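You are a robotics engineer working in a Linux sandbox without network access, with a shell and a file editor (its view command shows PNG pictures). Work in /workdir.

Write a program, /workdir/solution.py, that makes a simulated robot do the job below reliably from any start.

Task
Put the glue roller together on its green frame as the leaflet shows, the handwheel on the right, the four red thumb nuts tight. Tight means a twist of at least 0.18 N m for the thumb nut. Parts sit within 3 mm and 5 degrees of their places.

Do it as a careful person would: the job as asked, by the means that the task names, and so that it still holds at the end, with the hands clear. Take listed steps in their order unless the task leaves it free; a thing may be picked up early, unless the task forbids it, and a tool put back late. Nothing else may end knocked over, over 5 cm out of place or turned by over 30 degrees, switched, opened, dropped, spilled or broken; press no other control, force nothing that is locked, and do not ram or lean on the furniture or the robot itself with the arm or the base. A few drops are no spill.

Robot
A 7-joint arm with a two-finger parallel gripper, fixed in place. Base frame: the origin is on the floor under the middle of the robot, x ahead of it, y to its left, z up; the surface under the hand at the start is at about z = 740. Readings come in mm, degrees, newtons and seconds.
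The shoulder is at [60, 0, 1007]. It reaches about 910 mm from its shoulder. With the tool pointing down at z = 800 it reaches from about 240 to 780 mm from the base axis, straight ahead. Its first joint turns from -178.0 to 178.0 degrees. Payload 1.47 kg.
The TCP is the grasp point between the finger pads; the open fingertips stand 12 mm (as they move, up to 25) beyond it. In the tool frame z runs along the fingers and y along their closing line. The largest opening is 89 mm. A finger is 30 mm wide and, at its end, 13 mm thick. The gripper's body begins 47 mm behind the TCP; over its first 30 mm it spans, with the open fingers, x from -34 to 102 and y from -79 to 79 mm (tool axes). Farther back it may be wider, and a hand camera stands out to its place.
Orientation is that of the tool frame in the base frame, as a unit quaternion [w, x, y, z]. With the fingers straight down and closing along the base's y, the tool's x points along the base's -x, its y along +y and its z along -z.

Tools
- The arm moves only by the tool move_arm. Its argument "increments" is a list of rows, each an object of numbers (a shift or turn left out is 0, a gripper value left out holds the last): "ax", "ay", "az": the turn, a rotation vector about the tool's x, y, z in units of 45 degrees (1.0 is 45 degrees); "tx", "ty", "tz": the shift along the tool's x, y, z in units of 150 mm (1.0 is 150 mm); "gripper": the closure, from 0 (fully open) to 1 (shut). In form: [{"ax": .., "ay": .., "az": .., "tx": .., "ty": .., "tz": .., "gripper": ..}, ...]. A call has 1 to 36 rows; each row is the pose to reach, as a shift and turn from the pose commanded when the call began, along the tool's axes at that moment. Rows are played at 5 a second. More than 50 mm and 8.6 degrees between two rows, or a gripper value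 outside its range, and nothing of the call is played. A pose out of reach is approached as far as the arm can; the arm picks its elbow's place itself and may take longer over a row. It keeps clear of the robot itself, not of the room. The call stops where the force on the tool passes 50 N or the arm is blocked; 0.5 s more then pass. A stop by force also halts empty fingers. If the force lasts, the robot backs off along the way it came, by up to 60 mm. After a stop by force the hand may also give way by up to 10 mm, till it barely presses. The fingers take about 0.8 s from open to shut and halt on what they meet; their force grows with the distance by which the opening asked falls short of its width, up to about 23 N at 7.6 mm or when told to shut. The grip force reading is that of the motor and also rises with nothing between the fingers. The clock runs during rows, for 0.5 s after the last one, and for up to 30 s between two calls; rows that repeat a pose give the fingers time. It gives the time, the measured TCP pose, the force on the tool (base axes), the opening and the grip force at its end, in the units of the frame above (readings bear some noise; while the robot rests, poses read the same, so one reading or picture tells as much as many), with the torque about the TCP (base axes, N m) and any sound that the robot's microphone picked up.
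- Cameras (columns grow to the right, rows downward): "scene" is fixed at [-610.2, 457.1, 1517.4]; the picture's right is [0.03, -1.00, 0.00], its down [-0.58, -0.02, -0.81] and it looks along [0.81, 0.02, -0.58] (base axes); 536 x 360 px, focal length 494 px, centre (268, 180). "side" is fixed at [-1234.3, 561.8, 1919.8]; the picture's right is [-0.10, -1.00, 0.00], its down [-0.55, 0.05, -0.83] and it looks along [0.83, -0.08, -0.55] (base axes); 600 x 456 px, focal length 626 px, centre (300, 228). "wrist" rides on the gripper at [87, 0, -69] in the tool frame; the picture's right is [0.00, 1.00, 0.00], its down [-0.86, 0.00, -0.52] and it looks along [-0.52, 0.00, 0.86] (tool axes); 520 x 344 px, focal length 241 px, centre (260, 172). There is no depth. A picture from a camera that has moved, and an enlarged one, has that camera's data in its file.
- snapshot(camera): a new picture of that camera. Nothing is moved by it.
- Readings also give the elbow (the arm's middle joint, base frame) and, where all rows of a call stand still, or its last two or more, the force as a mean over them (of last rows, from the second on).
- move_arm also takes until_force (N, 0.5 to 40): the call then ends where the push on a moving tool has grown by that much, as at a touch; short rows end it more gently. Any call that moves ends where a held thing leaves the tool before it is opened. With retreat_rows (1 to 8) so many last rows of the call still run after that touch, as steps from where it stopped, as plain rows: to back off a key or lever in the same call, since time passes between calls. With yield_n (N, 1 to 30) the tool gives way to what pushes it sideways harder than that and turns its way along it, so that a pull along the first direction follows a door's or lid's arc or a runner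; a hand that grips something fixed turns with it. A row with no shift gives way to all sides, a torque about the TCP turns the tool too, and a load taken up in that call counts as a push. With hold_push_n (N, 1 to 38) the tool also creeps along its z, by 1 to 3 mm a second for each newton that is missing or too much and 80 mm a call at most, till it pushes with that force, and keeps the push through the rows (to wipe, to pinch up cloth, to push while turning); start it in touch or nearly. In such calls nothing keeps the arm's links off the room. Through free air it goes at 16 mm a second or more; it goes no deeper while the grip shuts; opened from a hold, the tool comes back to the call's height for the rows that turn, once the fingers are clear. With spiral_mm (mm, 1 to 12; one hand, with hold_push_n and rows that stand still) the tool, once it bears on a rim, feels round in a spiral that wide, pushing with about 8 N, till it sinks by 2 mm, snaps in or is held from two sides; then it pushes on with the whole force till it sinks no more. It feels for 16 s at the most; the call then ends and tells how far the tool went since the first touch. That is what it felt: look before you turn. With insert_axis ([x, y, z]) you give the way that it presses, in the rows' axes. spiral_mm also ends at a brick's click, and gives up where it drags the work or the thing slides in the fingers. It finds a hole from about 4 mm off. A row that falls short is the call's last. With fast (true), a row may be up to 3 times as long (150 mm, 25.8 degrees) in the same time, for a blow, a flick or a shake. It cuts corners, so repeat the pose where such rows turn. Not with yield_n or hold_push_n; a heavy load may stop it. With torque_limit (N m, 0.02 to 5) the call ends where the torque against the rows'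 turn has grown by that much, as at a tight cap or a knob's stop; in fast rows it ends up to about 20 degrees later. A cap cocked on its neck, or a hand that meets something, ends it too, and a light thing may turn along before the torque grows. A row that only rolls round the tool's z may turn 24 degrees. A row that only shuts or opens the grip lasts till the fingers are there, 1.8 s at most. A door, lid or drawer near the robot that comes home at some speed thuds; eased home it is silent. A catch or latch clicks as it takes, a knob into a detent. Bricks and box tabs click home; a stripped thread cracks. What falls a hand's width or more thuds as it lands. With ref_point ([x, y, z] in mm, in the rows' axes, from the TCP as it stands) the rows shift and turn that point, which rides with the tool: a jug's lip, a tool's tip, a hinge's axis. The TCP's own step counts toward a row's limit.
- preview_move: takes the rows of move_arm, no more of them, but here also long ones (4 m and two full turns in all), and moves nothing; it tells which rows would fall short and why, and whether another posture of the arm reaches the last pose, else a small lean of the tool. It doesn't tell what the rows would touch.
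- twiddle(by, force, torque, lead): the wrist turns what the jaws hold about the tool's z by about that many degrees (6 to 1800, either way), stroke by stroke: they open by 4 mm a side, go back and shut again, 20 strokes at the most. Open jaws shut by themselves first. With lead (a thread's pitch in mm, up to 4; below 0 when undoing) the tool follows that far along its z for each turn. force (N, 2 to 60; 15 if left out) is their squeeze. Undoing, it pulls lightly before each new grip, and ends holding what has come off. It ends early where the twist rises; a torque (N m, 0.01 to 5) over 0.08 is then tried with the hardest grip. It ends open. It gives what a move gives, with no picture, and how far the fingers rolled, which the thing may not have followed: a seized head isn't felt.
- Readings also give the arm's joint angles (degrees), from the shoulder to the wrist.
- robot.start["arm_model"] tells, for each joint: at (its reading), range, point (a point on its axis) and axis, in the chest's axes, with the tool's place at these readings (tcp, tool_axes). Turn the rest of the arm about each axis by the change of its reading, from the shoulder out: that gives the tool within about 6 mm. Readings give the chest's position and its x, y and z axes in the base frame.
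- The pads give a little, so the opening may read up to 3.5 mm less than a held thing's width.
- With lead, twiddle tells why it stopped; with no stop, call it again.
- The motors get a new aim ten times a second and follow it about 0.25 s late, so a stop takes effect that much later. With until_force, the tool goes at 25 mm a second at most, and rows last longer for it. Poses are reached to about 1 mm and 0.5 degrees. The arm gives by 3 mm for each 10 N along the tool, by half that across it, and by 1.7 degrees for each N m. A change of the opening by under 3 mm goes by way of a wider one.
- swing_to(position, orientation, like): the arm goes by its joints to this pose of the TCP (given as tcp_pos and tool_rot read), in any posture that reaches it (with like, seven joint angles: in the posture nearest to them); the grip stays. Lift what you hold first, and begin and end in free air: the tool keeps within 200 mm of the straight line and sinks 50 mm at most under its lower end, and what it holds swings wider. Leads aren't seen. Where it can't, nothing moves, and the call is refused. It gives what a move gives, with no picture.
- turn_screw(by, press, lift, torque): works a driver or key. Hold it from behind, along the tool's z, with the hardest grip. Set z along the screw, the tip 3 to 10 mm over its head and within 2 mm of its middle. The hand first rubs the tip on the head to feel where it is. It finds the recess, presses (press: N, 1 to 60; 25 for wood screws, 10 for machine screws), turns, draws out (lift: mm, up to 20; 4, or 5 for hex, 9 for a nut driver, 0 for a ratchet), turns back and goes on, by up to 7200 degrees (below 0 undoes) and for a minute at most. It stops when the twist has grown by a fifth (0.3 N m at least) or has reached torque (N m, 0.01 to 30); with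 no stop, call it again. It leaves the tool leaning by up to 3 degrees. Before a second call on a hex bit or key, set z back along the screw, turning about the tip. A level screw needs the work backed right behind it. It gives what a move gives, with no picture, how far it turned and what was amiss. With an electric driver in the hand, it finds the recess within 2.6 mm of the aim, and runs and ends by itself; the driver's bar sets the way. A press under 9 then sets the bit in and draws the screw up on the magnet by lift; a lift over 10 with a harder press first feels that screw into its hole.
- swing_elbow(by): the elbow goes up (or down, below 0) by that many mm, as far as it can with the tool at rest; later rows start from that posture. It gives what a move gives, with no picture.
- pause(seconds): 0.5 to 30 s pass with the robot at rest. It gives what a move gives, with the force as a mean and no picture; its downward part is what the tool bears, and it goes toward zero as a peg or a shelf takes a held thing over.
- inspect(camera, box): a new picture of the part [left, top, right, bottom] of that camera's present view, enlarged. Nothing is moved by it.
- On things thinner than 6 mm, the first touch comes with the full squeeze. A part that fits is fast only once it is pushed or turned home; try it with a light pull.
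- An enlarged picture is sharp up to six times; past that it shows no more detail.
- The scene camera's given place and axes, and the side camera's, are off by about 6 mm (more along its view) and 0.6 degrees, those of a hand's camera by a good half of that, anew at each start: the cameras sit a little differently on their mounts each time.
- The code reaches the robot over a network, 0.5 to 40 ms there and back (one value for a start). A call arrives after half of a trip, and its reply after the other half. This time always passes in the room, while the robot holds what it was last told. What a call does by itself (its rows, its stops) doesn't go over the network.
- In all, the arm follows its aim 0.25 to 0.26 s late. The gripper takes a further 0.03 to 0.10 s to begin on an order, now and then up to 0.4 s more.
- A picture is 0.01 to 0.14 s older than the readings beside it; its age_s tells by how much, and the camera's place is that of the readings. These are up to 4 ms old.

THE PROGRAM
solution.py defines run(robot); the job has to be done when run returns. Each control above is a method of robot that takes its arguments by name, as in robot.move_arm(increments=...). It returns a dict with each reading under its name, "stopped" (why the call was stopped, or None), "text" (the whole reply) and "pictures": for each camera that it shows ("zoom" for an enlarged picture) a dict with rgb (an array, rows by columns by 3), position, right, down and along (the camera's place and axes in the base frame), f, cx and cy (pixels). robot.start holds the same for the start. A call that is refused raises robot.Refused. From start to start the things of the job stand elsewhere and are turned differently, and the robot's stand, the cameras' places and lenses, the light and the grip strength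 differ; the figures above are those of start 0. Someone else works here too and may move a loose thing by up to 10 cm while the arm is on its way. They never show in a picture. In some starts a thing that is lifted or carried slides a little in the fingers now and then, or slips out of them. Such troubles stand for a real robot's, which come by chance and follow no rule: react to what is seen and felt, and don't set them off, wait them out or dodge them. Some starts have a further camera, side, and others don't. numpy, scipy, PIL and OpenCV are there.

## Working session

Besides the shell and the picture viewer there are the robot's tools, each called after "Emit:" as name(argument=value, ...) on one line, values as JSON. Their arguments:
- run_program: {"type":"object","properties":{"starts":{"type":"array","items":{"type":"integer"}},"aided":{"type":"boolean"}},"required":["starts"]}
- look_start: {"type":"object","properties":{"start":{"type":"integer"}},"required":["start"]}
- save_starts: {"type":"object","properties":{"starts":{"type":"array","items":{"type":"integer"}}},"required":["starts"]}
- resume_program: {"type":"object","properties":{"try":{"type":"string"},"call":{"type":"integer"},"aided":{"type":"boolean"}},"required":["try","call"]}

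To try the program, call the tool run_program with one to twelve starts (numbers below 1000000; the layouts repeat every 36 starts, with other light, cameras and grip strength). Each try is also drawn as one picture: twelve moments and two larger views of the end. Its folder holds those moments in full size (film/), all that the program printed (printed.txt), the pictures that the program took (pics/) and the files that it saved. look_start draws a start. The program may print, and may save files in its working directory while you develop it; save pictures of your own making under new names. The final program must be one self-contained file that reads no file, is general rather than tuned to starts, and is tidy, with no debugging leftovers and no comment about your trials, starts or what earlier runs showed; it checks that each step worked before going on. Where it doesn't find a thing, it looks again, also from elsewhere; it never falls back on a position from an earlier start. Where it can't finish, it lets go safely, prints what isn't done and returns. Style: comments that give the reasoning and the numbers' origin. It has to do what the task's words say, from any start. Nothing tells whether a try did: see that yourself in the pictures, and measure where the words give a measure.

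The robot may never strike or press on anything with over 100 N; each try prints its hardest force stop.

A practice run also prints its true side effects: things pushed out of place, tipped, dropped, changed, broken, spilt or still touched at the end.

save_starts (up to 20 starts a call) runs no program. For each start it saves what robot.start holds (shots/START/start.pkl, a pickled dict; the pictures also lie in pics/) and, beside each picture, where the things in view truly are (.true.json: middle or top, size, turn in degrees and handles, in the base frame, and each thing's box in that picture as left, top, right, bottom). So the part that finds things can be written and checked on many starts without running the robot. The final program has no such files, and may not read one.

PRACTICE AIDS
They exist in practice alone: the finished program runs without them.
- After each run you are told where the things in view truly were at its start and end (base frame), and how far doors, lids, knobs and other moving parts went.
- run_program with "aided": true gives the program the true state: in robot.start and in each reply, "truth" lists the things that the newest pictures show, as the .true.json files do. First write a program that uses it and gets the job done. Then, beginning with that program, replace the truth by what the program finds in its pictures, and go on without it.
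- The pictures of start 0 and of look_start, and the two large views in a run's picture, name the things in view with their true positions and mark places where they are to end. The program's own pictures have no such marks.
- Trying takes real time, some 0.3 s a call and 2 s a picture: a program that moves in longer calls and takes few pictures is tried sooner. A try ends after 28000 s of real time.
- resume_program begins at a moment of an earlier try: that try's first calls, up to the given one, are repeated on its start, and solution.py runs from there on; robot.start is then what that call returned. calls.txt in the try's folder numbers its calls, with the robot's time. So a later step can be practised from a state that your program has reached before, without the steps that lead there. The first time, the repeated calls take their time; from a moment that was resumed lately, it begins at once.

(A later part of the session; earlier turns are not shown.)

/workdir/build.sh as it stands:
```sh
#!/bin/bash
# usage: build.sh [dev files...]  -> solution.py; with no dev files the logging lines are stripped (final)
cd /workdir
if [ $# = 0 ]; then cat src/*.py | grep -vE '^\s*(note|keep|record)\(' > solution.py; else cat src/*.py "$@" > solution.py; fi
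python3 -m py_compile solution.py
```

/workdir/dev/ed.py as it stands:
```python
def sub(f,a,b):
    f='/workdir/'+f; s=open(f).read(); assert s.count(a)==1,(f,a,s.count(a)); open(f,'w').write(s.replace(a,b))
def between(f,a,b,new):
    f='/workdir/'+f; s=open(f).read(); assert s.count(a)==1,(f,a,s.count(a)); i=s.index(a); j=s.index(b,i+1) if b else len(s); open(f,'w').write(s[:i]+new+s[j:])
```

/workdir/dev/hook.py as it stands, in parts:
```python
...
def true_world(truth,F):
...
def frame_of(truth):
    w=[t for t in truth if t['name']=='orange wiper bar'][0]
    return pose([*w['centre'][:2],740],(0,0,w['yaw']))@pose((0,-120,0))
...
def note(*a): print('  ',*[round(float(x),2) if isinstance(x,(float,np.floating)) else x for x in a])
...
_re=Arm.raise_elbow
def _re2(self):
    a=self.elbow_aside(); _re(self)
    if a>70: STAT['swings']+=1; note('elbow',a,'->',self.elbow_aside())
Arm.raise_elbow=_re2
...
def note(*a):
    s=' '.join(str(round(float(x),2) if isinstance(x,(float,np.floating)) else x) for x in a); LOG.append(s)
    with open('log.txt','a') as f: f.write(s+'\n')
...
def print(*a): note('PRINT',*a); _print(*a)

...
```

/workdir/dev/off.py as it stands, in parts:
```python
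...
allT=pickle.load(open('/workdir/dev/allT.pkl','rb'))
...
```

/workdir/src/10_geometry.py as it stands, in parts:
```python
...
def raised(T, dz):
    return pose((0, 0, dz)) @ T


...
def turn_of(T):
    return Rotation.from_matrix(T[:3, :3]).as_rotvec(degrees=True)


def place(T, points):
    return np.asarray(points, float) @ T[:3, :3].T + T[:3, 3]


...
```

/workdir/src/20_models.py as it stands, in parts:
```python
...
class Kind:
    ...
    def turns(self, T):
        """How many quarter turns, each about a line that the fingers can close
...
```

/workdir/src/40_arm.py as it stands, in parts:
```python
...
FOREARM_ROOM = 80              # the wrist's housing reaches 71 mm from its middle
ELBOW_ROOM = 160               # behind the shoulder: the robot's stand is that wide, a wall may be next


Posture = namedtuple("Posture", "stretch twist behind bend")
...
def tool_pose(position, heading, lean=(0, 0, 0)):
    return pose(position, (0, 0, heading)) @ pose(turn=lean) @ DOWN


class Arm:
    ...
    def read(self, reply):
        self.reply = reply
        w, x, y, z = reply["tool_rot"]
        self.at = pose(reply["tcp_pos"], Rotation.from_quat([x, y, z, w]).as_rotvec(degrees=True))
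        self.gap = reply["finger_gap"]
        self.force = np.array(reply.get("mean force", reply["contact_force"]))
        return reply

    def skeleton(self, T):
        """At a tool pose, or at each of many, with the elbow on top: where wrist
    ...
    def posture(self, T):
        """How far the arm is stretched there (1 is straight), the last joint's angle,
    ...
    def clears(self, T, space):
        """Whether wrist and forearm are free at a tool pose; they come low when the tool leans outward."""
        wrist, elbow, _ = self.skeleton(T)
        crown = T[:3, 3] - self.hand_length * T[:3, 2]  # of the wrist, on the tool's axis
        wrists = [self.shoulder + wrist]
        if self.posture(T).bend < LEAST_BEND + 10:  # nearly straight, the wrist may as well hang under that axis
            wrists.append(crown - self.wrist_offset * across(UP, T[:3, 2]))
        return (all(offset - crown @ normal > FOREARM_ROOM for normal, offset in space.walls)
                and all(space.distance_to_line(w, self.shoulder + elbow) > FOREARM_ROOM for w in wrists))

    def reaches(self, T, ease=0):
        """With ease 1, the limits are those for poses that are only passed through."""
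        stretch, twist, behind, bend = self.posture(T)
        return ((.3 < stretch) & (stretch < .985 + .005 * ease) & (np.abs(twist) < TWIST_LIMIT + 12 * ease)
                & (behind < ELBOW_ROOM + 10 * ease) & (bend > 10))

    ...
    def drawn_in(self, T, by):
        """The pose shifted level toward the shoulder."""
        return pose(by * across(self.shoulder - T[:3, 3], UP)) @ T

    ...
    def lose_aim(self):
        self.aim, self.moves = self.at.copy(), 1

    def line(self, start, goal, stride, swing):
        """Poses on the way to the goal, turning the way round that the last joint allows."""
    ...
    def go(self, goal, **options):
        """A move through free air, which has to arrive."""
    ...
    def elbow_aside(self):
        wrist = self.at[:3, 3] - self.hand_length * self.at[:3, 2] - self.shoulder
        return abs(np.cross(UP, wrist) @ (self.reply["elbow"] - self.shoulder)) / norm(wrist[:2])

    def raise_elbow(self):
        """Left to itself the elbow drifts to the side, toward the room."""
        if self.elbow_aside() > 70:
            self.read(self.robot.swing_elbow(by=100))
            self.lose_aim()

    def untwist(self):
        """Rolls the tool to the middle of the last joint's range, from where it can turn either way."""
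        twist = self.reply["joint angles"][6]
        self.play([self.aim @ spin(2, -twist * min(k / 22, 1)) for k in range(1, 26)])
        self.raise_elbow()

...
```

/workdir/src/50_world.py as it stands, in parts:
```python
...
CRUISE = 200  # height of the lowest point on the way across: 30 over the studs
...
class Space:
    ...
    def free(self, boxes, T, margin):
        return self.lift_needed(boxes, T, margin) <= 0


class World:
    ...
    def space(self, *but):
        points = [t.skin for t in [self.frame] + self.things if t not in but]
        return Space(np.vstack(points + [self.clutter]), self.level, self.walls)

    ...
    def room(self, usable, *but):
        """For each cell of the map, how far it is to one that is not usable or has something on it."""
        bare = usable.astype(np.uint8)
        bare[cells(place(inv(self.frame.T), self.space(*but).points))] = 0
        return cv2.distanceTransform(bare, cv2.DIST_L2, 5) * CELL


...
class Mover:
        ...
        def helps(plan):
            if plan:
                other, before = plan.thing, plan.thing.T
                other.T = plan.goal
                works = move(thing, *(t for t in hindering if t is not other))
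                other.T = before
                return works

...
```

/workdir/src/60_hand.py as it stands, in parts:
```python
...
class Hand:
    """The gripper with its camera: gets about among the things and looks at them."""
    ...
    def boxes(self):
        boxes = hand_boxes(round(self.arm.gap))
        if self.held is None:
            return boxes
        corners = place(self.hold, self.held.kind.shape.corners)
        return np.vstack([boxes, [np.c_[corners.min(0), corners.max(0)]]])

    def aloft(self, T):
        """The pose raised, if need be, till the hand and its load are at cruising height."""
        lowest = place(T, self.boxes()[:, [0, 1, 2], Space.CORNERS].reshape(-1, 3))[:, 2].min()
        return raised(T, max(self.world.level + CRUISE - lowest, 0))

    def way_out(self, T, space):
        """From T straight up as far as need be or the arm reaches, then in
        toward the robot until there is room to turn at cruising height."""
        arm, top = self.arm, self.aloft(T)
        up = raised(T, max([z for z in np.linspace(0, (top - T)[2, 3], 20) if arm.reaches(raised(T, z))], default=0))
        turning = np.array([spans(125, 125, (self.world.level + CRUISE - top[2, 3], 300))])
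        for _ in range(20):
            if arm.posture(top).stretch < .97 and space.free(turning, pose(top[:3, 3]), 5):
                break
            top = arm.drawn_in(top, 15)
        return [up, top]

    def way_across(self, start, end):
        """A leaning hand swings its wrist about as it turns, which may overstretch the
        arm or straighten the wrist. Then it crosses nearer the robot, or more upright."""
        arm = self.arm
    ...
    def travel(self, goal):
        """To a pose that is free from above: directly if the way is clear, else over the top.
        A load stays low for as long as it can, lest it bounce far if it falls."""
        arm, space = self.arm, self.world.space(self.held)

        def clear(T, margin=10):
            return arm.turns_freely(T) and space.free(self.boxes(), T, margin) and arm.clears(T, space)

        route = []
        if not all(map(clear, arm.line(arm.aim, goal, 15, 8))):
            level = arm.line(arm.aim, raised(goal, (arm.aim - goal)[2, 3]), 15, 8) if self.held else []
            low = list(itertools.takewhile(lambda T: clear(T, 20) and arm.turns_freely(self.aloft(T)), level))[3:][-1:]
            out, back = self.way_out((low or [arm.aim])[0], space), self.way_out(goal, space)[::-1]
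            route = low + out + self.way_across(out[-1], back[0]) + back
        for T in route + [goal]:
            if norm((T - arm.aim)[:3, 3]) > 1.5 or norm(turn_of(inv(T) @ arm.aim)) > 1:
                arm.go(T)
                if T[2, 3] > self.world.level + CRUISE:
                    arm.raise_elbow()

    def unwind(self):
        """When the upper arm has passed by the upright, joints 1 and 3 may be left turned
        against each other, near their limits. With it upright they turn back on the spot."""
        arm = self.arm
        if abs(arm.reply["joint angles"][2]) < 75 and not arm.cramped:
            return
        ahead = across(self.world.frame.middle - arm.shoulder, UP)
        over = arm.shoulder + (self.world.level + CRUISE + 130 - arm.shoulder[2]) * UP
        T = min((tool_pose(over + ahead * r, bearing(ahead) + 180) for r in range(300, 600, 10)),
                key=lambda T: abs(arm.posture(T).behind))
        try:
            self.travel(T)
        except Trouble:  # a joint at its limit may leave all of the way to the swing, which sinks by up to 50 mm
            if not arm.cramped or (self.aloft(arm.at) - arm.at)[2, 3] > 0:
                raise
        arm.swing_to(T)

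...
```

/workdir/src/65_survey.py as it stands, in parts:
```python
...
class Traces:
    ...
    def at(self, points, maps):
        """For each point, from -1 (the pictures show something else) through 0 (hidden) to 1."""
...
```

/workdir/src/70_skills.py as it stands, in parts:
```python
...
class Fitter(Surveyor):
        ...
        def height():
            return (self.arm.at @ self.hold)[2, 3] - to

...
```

```bash
cd /workdir && python3 - <<'E'
exec(open('dev/ed.py').read())
f='src/40_arm.py'
sub(f,'''ELBOW_ROOM = 160               # behind the shoulder: the robot's stand is that wide, a wall may be next
''','''ELBOW_ROOM = 160               # behind the shoulder: the robot's stand is that wide, a wall may be next
ELBOW_SWEEP = 400              # round the shoulder: the upper arm's 300 mm, and the elbow's housing
''')
sub(f,'''        """Whether wrist and forearm are free at a tool pose; they come low when the tool leans outward."""''',
'''        """Whether the arm is free at a tool pose; wrist and forearm come low when the tool leans outward."""''')
sub(f,'''        return (all(offset - crown @ normal > FOREARM_ROOM for normal, offset in space.walls)
                and all(''','''        return (space.distance_to_walls(crown) > FOREARM_ROOM
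                and space.distance_to_walls(self.shoulder + elbow) > FOREARM_ROOM + 30  # it may drift by that
                and all(''')
sub(f,'''    def raise_elbow(self):
        """Left to itself the elbow drifts to the side, toward the room."""
        if self.elbow_aside() > 70:
            self.read(self.robot.swing_elbow(by=100))
            self.lose_aim()
''','''    def raise_elbow(self, allowed=70, swings=1):
        """Left to itself the elbow drifts to the side, toward the room. A swing takes out only part of that."""
        for _ in range(swings):
            if self.elbow_aside() > allowed:
                self.read(self.robot.swing_elbow(by=100))
                self.lose_aim()
''')
f='src/60_hand.py'
sub(f,'''            if norm((T - arm.aim)[:3, 3]) > 1.5 or norm(turn_of(inv(T) @ arm.aim)) > 1:
                arm.go(T)
                if T[2, 3] > self.world.level + CRUISE:
                    arm.raise_elbow()
''','''            if norm((T - arm.aim)[:3, 3]) < 1.5 and norm(turn_of(inv(T) @ arm.aim)) < 1:
                continue
            if space.distance_to_walls(arm.shoulder) > ELBOW_SWEEP:
                arm.go(T)
                if T[2, 3] > self.world.level + CRUISE:
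                    arm.raise_elbow()
                continue
            # A folded arm's elbow drifts by up to 1.4 mm for each degree that the tool turns.
            # With a wall in its sweep, the arm goes in stages and puts it back after each.
            for stage in arm.line(arm.aim, T, 120, 24):
                arm.go(stage)
                arm.raise_elbow(25, swings=3)
''')
E
sed -n 45,82p src/50_world.py
```

```text
class Space:
    """Obstacles: points on things, the bench top, and walls (normal, offset)."""
    CORNERS = np.array(list(itertools.product((0, 1), repeat=3)))

    def __init__(self, points, level, walls):
        self.points, self.level, self.walls = np.asfortranarray(points), level, walls

    def near(self, spot, radius=300):
        return Space(self.points[norm(self.points[:, :2] - spot[:2], axis=1) < radius], self.level, self.walls)

    def distance_to_line(self, a, b):
        """From the nearest of the points that stand high enough to matter."""
        points = self.points[self.points[:, 2] > min(a[2], b[2]) - FOREARM_ROOM] - a
        share = np.clip(points @ (b - a) / norm(b - a) ** 2, 0, 1)
        return norm(points - share[:, None] * (b - a), axis=1).min(initial=np.inf)

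    def lift_needed(self, boxes, T, margin):
        """How far the boxes, posed at T, must be raised to be free there and above."""
        corners = place(T, boxes[:, [0, 1, 2], self.CORNERS].reshape(-1, 3))
        if any((corners @ normal).max() > offset - 2 * margin for normal, offset in self.walls):
            return np.inf
        low, high = corners.min(0), corners.max(0)
        x, y, z = self.points.T
        reach = 2 * margin
        under = (x > low[0] - reach) & (x < high[0] + reach) & (y > low[1] - reach) & (y < high[1] + reach)
        points = (self.points[under & (z > low[2] - reach)] - T[:3, 3]) @ T[:3, :3]
        return max(self.level + 1 - low[2], crossing(boxes + [-margin, margin], points, T[2, :3]))

    def free(self, boxes, T, margin):
        return self.lift_needed(boxes, T, margin) <= 0


class World:
    """Where everything is believed to be."""

    def __init__(self, frame):
```

```bash
cd /workdir && python3 - <<'E'
exec(open('dev/ed.py').read())
sub('src/50_world.py','''    def distance_to_line(self, a, b):''','''    def distance_to_walls(self, point):
        return min((offset - point @ normal for normal, offset in self.walls), default=np.inf)

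    def distance_to_line(self, a, b):''')
f='src/60_hand.py'
between(f,'''        for T in route + [goal]:''','''    def unwind(self):''','''        for T in route + [goal]:
            if norm((T - arm.aim)[:3, 3]) > 1.5 or norm(turn_of(inv(T) @ arm.aim)) > 1:
                self.leg(T, space)

    def leg(self, T, space):
        """One straight stretch of a way. A folded arm's elbow drifts by up to 1.4 mm for each degree
        that the tool turns: with a wall in its sweep, it is put back after every short stage."""
        arm = self.arm
        if space.distance_to_walls(arm.shoulder) < ELBOW_SWEEP:
            for stage in arm.line(arm.aim, T, 120, 24):
                arm.go(stage)
                arm.raise_elbow(allowed=25, swings=3)
        else:
            arm.go(T)
            if T[2, 3] > self.world.level + CRUISE:
                arm.raise_elbow()

''')
sub('dev/hook.py','''def _re2(self):
    a=self.elbow_aside(); _re(self)
    if a>70: STAT['swings']+=1; note('elbow',a,'->',self.elbow_aside())''','''def _re2(self,allowed=70,swings=1):
    a=self.elbow_aside(); at=self.at.copy(); _re(self,allowed,swings)
    if a>allowed: STAT['swings']+=1; note('elbow',a,'->',self.elbow_aside(),'tool moved',norm((at-self.at)[:3,3]),norm(turn_of(inv(at)@self.at)))''')
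sub('dev/phantom.py','<900','<600')
E
sed -n 56,92p src/60_hand.py; ./build.sh dev/hook.py dev/phantom.py
```

```text
        return min(ways, key=lambda way: way[0])[1]

    def travel(self, goal):
        """To a pose that is free from above: directly if the way is clear, else over the top.
        A load stays low for as long as it can, lest it bounce far if it falls."""
        arm, space = self.arm, self.world.space(self.held)

        def clear(T, margin=10):
            return arm.turns_freely(T) and space.free(self.boxes(), T, margin) and arm.clears(T, space)

        route = []
        if not all(map(clear, arm.line(arm.aim, goal, 15, 8))):
            level = arm.line(arm.aim, raised(goal, (arm.aim - goal)[2, 3]), 15, 8) if self.held else []
            low = list(itertools.takewhile(lambda T: clear(T, 20) and arm.turns_freely(self.aloft(T)), level))[3:][-1:]
            out, back = self.way_out((low or [arm.aim])[0], space), self.way_out(goal, space)[::-1]
            route = low + out + self.way_across(out[-1], back[0]) + back
        for T in route + [goal]:
            if norm((T - arm.aim)[:3, 3]) > 1.5 or norm(turn_of(inv(T) @ arm.aim)) > 1:
                self.leg(T, space)

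    def leg(self, T, space):
        """One straight stretch of a way. A folded arm's elbow drifts by up to 1.4 mm for each degree
        that the tool turns: with a wall in its sweep, it is put back after every short stage."""
        arm = self.arm
        if space.distance_to_walls(arm.shoulder) < ELBOW_SWEEP:
            for stage in arm.line(arm.aim, T, 120, 24):
                arm.go(stage)
                arm.raise_elbow(allowed=25, swings=3)
        else:
            arm.go(T)
            if T[2, 3] > self.world.level + CRUISE:
                arm.raise_elbow()

    def unwind(self):
        """When the upper arm has passed by the upright, joints 1 and 3 may be left turned
        against each other, near their limits. With it upright they turn back on the spot."""
        arm = self.arm
```

Emit:
run_program(starts=[16,52,88,124], aided=true)

```text
start 16: the program ran to its end; ended at 893 s after 580 calls; force stops 0; side effects: none; picture: runs/040_start16/film.png
truly, at the start (base frame, mm): steel glue roller middle [329.0, 688.0, 778.0], turned -90.0 degrees; rubber roller middle [416.0, 700.0, 778.0], turned -90.0 degrees; glue trough middle [490.0, 648.0, 754.0], turned -89.0 degrees; feed table middle [280.0, 25.0, 756.0], turned 95.0 degrees; orange wiper bar middle [530.0, 420.0, 765.0], turned -90.0 degrees; brass bearing block middle [488.0, 404.0, 750.0], turned 150.0 degrees; white spacer block middle [328.0, 270.0, 777.0], turned 94.0 degrees; black bearing block middle [574.0, 323.0, 751.0], turned -65.0 degrees; bridge bar middle [510.0, 85.0, 761.0], turned -90.0 degrees; brass bearing block middle [616.0, 419.0, 750.0], turned -34.0 degrees; white spacer block middle [635.0, 195.0, 777.0], turned 105.0 degrees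; black bearing block middle [394.0, -58.0, 751.0], turned 64.0 degrees; bridge bar middle [510.0, 35.0, 761.0], turned -90.0 degrees; thumb nut middle [466.0, 237.0, 748.0], turned 17.0 degrees; thumb nut middle [516.0, 196.0, 748.0], turned 72.0 degrees; thumb nut middle [635.0, 299.0, 748.0], turned 18.0 degrees
truly, at the end (base frame, mm): steel glue roller middle [329.0, 688.0, 778.0], turned -90.0 degrees; rubber roller middle [416.0, 700.0, 778.0], turned -90.0 degrees; glue trough middle [490.0, 648.0, 754.0], turned -89.0 degrees; feed table middle [280.0, 25.0, 756.0], turned 95.0 degrees; orange wiper bar middle [530.0, 420.0, 765.0], turned -90.0 degrees; brass bearing block middle [488.0, 404.0, 750.0], turned 150.0 degrees; white spacer block middle [328.0, 270.0, 777.0], turned 94.0 degrees; black bearing block middle [574.0, 323.0, 751.0], turned -65.0 degrees; bridge bar middle [510.0, 85.0, 761.0], turned -90.0 degrees; brass bearing block middle [616.0, 419.0, 750.0], turned -34.0 degrees; white spacer block middle [635.0, 195.0, 777.0], turned 105.0 degrees; black bearing block middle [394.0, -58.0, 751.0], turned 64.0 degrees; bridge bar middle [510.0, 35.0, 761.0], turned -90.0 degrees; thumb nut middle [466.0, 237.0, 748.0], turned 17.0 degrees; thumb nut middle [516.0, 196.0, 748.0], turned 72.0 degrees; thumb nut middle [635.0, 299.0, 748.0], turned 18.0 degrees
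{'samples': 9}
{'aside': 110, 'swings': 90, 'back': 128} 807 {'move_arm': (287, 208), 'snapshot': (2, 1), 'inspect': (43, 17), 'swing_elbow': (248, 80)}

start 52: the program ran to its end; ended at 861 s after 531 calls; force stops 0; side effects: none; picture: runs/040_start52/film.png
truly, at the start (base frame, mm): steel glue roller middle [329.0, 688.0, 778.0], turned -90.0 degrees; rubber roller middle [416.0, 700.0, 778.0], turned -90.0 degrees; glue trough middle [490.0, 648.0, 754.0], turned -89.0 degrees; feed table middle [280.0, 25.0, 756.0], turned 95.0 degrees; orange wiper bar middle [530.0, 420.0, 765.0], turned -90.0 degrees; brass bearing block middle [488.0, 404.0, 750.0], turned 150.0 degrees; white spacer block middle [328.0, 270.0, 777.0], turned 94.0 degrees; black bearing block middle [574.0, 323.0, 751.0], turned -65.0 degrees; bridge bar middle [510.0, 85.0, 761.0], turned -90.0 degrees; brass bearing block middle [616.0, 419.0, 750.0], turned -34.0 degrees; white spacer block middle [635.0, 195.0, 777.0], turned 105.0 degrees; black bearing block middle [394.0, -58.0, 751.0], turned 64.0 degrees; bridge bar middle [510.0, 35.0, 761.0], turned -90.0 degrees; thumb nut middle [466.0, 237.0, 748.0], turned 17.0 degrees; thumb nut middle [516.0, 196.0, 748.0], turned 72.0 degrees; thumb nut middle [635.0, 299.0, 748.0], turned 18.0 degrees
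truly, at the end (base frame, mm): steel glue roller middle [329.0, 688.0, 778.0], turned -90.0 degrees; rubber roller middle [416.0, 700.0, 778.0], turned -90.0 degrees; glue trough middle [490.0, 648.0, 754.0], turned -89.0 degrees; feed table middle [280.0, 25.0, 756.0], turned 95.0 degrees; orange wiper bar middle [530.0, 420.0, 765.0], turned -90.0 degrees; brass bearing block middle [488.0, 404.0, 750.0], turned 150.0 degrees; white spacer block middle [328.0, 270.0, 777.0], turned 94.0 degrees; black bearing block middle [574.0, 323.0, 751.0], turned -65.0 degrees; bridge bar middle [510.0, 85.0, 761.0], turned -90.0 degrees; brass bearing block middle [616.0, 419.0, 750.0], turned -34.0 degrees; white spacer block middle [635.0, 195.0, 777.0], turned 105.0 degrees; black bearing block middle [394.0, -58.0, 751.0], turned 64.0 degrees; bridge bar middle [510.0, 35.0, 761.0], turned -90.0 degrees; thumb nut middle [466.0, 237.0, 748.0], turned 17.0 degrees; thumb nut middle [516.0, 196.0, 748.0], turned 72.0 degrees; thumb nut middle [635.0, 299.0, 748.0], turned 18.0 degrees
{'samples': 9}
{'aside': 114, 'swings': 80, 'back': 155} 818 {'move_arm': (255, 201), 'snapshot': (2, 1), 'inspect': (45, 18), 'swing_elbow': (229, 73)}

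start 88: the program ran to its end; ended at 920 s after 589 calls; force stops 0; side effects: none; picture: runs/040_start88/film.png
truly, at the start (base frame, mm): steel glue roller middle [329.0, 688.0, 778.0], turned -90.0 degrees; rubber roller middle [416.0, 700.0, 778.0], turned -90.0 degrees; glue trough middle [490.0, 648.0, 754.0], turned -89.0 degrees; feed table middle [280.0, 25.0, 756.0], turned 95.0 degrees; orange wiper bar middle [530.0, 420.0, 765.0], turned -90.0 degrees; brass bearing block middle [488.0, 404.0, 750.0], turned 150.0 degrees; white spacer block middle [328.0, 270.0, 777.0], turned 94.0 degrees; black bearing block middle [574.0, 323.0, 751.0], turned -65.0 degrees; bridge bar middle [510.0, 85.0, 761.0], turned -90.0 degrees; brass bearing block middle [616.0, 419.0, 750.0], turned -34.0 degrees; white spacer block middle [635.0, 195.0, 777.0], turned 105.0 degrees; black bearing block middle [394.0, -58.0, 751.0], turned 64.0 degrees; bridge bar middle [510.0, 35.0, 761.0], turned -90.0 degrees; thumb nut middle [466.0, 237.0, 748.0], turned 17.0 degrees; thumb nut middle [516.0, 196.0, 748.0], turned 72.0 degrees; thumb nut middle [635.0, 299.0, 748.0], turned 18.0 degrees
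truly, at the end (base frame, mm): steel glue roller middle [329.0, 688.0, 778.0], turned -90.0 degrees; rubber roller middle [416.0, 700.0, 778.0], turned -90.0 degrees; glue trough middle [490.0, 648.0, 754.0], turned -89.0 degrees; feed table middle [280.0, 25.0, 756.0], turned 95.0 degrees; orange wiper bar middle [530.0, 420.0, 765.0], turned -90.0 degrees; brass bearing block middle [488.0, 404.0, 750.0], turned 150.0 degrees; white spacer block middle [328.0, 270.0, 777.0], turned 94.0 degrees; black bearing block middle [574.0, 323.0, 751.0], turned -65.0 degrees; bridge bar middle [510.0, 85.0, 761.0], turned -90.0 degrees; brass bearing block middle [616.0, 419.0, 750.0], turned -34.0 degrees; white spacer block middle [635.0, 195.0, 777.0], turned 105.0 degrees; black bearing block middle [394.0, -58.0, 751.0], turned 64.0 degrees; bridge bar middle [510.0, 35.0, 761.0], turned -90.0 degrees; thumb nut middle [466.0, 237.0, 748.0], turned 17.0 degrees; thumb nut middle [516.0, 196.0, 748.0], turned 72.0 degrees; thumb nut middle [635.0, 299.0, 748.0], turned 18.0 degrees
{'samples': 10}
{'aside': 157, 'swings': 88, 'back': 160} 835 {'move_arm': (290, 218), 'snapshot': (2, 1), 'inspect': (45, 19), 'swing_elbow': (252, 78)}

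start 124: the program ran to its end; ended at 828 s after 501 calls; force stops 0; side effects: none; picture: runs/040_start124/film.png
truly, at the start (base frame, mm): steel glue roller middle [329.0, 688.0, 778.0], turned -90.0 degrees; rubber roller middle [416.0, 700.0, 778.0], turned -90.0 degrees; glue trough middle [490.0, 648.0, 754.0], turned -89.0 degrees; feed table middle [280.0, 25.0, 756.0], turned 95.0 degrees; orange wiper bar middle [530.0, 420.0, 765.0], turned -90.0 degrees; brass bearing block middle [488.0, 404.0, 750.0], turned 150.0 degrees; white spacer block middle [328.0, 270.0, 777.0], turned 94.0 degrees; black bearing block middle [574.0, 323.0, 751.0], turned -65.0 degrees; bridge bar middle [510.0, 85.0, 761.0], turned -90.0 degrees; brass bearing block middle [616.0, 419.0, 750.0], turned -34.0 degrees; white spacer block middle [635.0, 195.0, 777.0], turned 105.0 degrees; black bearing block middle [394.0, -58.0, 751.0], turned 64.0 degrees; bridge bar middle [510.0, 35.0, 761.0], turned -90.0 degrees; thumb nut middle [466.0, 237.0, 748.0], turned 17.0 degrees; thumb nut middle [516.0, 196.0, 748.0], turned 72.0 degrees; thumb nut middle [635.0, 299.0, 748.0], turned 18.0 degrees
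truly, at the end (base frame, mm): steel glue roller middle [329.0, 688.0, 778.0], turned -90.0 degrees; rubber roller middle [416.0, 700.0, 778.0], turned -90.0 degrees; glue trough middle [490.0, 648.0, 754.0], turned -89.0 degrees; feed table middle [280.0, 25.0, 756.0], turned 95.0 degrees; orange wiper bar middle [530.0, 420.0, 765.0], turned -90.0 degrees; brass bearing block middle [488.0, 404.0, 750.0], turned 150.0 degrees; white spacer block middle [328.0, 270.0, 777.0], turned 94.0 degrees; black bearing block middle [574.0, 323.0, 751.0], turned -65.0 degrees; bridge bar middle [510.0, 85.0, 761.0], turned -90.0 degrees; brass bearing block middle [616.0, 419.0, 750.0], turned -34.0 degrees; white spacer block middle [635.0, 195.0, 777.0], turned 105.0 degrees; black bearing block middle [394.0, -58.0, 751.0], turned 64.0 degrees; bridge bar middle [510.0, 35.0, 761.0], turned -90.0 degrees; thumb nut middle [466.0, 237.0, 748.0], turned 17.0 degrees; thumb nut middle [516.0, 196.0, 748.0], turned 72.0 degrees; thumb nut middle [635.0, 299.0, 748.0], turned 18.0 degrees
{'samples': 8}
{'aside': 82, 'swings': 77, 'back': 136} 810 {'move_arm': (235, 190), 'snapshot': (2, 1), 'inspect': (43, 17), 'swing_elbow': (221, 72)}
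```

```bash
cd /workdir; for s in 16 52 88 124; do echo == $s; grep -E '^ELBOW' runs/040_start$s/log.txt | awk '{print $2}' | sort -n | head -6 | tr '\n' ' '; echo; grep -E 'TROUBLE|STOP|GO FAILED' runs/040_start$s/log.txt | cut -c1-200; grep -E '^elbow' runs/040_start$s/log.txt | head -25 | cut -c1-100| tr '\n' ';'; echo; done; cat runs/040_start*/log.txt | grep -E '^elbow' | awk '{if($7>m)m=$7; if($8>r)r=$8} END{print "max tool moved",m,r}'
```

```text
== 16
114 119 120 120 120 120 
elbow 29.78 -> 29.78 tool moved 0.1 0.0;elbow 27.72 -> 27.72 tool moved 0.0 0.0;elbow 26.99 -> 27.01 tool moved 0.17 0.0;elbow 45.57 -> 13.38 tool moved 0.32 0.11;elbow 48.76 -> 48.76 tool moved 0.0 0.0;elbow 81.61 -> 54.82 tool moved 0.81 0.0;elbow 79.83 -> 54.17 tool moved 0.14 0.14;elbow 89.96 -> 61.44 tool moved 0.2 0.0;elbow 95.05 -> 64.37 tool moved 0.73 0.0;elbow 27.4 -> 27.39 tool moved 0.1 0.11;elbow 31.0 -> 30.98 tool moved 0.1 0.0;elbow 25.6 -> 25.6 tool moved 0.0 0.11;elbow 29.87 -> 29.85 tool moved 0.1 0.11;elbow 37.97 -> 37.97 tool moved 0.0 0.0;elbow 35.41 -> 16.3 tool moved 0.22 0.11;elbow 25.87 -> 25.87 tool moved 0.14 0.08;elbow 26.24 -> 26.22 tool moved 0.14 0.0;elbow 26.42 -> 26.4 tool moved 0.14 0.0;elbow 34.82 -> 34.8 tool moved 0.1 0.0;elbow 26.11 -> 26.08 tool moved 0.1 0.0;elbow 46.4 -> 46.4 tool moved 0.0 0.0;elbow 69.16 -> 48.22 tool moved 0.47 0.16;elbow 57.18 -> 24.84 tool moved 0.1 0.0;elbow 28.6 -> 28.61 tool moved 0.1 0.0;elbow 28.12 -> 28.13 tool moved 0.14 0.0;
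== 52
43 62 62 62 86 86 
elbow 25.94 -> 26.05 tool moved 0.0 0.11;elbow 55.82 -> 55.78 tool moved 0.1 0.0;elbow 52.53 -> 52.53 tool moved 0.0 0.0;elbow 114.49 -> 45.16 tool moved 1.21 0.0;elbow 43.0 -> 43.04 tool moved 0.1 0.0;elbow 80.94 -> 52.66 tool moved 0.28 0.0;elbow 87.2 -> 56.66 tool moved 0.0 0.0;elbow 28.31 -> 28.28 tool moved 0.17 0.0;elbow 30.37 -> 30.37 tool moved 0.1 0.0;elbow 38.65 -> 38.65 tool moved 0.1 0.0;elbow 39.69 -> 22.0 tool moved 0.37 0.11;elbow 25.04 -> 25.06 tool moved 0.1 0.0;elbow 29.08 -> 29.08 tool moved 0.0 0.0;elbow 32.34 -> 32.34 tool moved 0.0 0.0;elbow 33.86 -> 33.84 tool moved 0.1 0.0;elbow 29.26 -> 29.25 tool moved 0.14 0.0;elbow 33.62 -> 33.64 tool moved 0.14 0.0;elbow 44.17 -> 12.69 tool moved 0.14 0.0;elbow 25.53 -> 25.55 tool moved 0.1 0.0;elbow 30.83 -> 30.8 tool moved 0.1 0.0;elbow 44.23 -> 44.22 tool moved 0.1 0.0;elbow 67.37 -> 41.97 tool moved 0.14 0.0;elbow 42.81 -> 42.81 tool moved 0.0 0.0;elbow 38.96 -> 38.98 tool moved 0.0 0.0;elbow 33.87 -> 33.87 tool moved 0.1 0.0;
== 88
109 124 125 126 126 126 
elbow 26.77 -> 26.77 tool moved 0.0 0.0;elbow 29.19 -> 29.2 tool moved 0.14 0.0;elbow 49.16 -> 23.42 tool moved 0.3 0.0;elbow 27.65 -> 27.65 tool moved 0.1 0.0;elbow 28.38 -> 28.58 tool moved 0.1 0.16;elbow 85.52 -> 62.85 tool moved 0.14 0.0;elbow 97.25 -> 6.84 tool moved 0.24 0.11;elbow 38.54 -> 38.77 tool moved 0.0 0.11;elbow 25.82 -> 25.82 tool moved 0.0 0.0;elbow 33.31 -> 33.31 tool moved 0.1 0.0;elbow 34.16 -> 34.16 tool moved 0.0 0.0;elbow 38.04 -> 16.19 tool moved 0.62 0.06;elbow 25.55 -> 25.55 tool moved 0.17 0.0;elbow 30.08 -> 30.06 tool moved 0.1 0.0;elbow 32.71 -> 32.7 tool moved 0.14 0.0;elbow 27.22 -> 27.14 tool moved 0.14 0.16;elbow 42.42 -> 42.27 tool moved 0.17 0.11;elbow 72.62 -> 48.91 tool moved 0.1 0.0;elbow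 58.94 -> 23.57 tool moved 0.14 0.0;elbow 27.15 -> 27.15 tool moved 0.0 0.0;elbow 25.59 -> 25.59 tool moved 0.17 0.0;elbow 25.9 -> 25.96 tool moved 0.24 0.0;elbow 25.61 -> 25.63 tool moved 0.14 0.0;elbow 49.99 -> 49.62 tool moved 0.0 0.0;elbow 66.18 -> 41.98 tool moved 0.1 0.0;
== 124
74 74 74 74 95 108 
elbow 33.18 -> 33.18 tool moved 0.0 0.0;elbow 35.98 -> 35.98 tool moved 0.0 0.0;elbow 33.95 -> 35.59 tool moved 0.14 0.0;elbow 56.29 -> 32.61 tool moved 0.1 0.0;elbow 34.87 -> 34.69 tool moved 0.24 0.16;elbow 34.29 -> 34.32 tool moved 0.14 0.0;elbow 36.98 -> 36.98 tool moved 0.0 0.0;elbow 36.82 -> 36.82 tool moved 0.0 0.0;elbow 56.95 -> 0.23 tool moved 0.76 0.0;elbow 36.73 -> 36.73 tool moved 0.14 0.0;elbow 67.89 -> 29.41 tool moved 0.1 0.11;elbow 27.32 -> 27.31 tool moved 0.14 0.0;elbow 29.24 -> 29.23 tool moved 0.1 0.0;elbow 35.54 -> 35.41 tool moved 0.1 0.11;elbow 41.23 -> 20.25 tool moved 0.22 0.0;elbow 31.71 -> 31.73 tool moved 0.1 0.09;elbow 32.7 -> 32.69 tool moved 0.1 0.2;elbow 32.42 -> 32.42 tool moved 0.0 0.0;elbow 30.0 -> 30.0 tool moved 0.0 0.0;elbow 40.31 -> 40.31 tool moved 0.3 0.0;elbow 35.59 -> 35.59 tool moved 0.0 0.0;elbow 28.34 -> 28.34 tool moved 0.1 0.0;elbow 26.09 -> 26.08 tool moved 0.1 0.0;elbow 37.16 -> 37.16 tool moved 0.0 0.0;elbow 47.07 -> 47.07 tool moved 0.1 0.0;
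max tool moved 1.21 0.39
```

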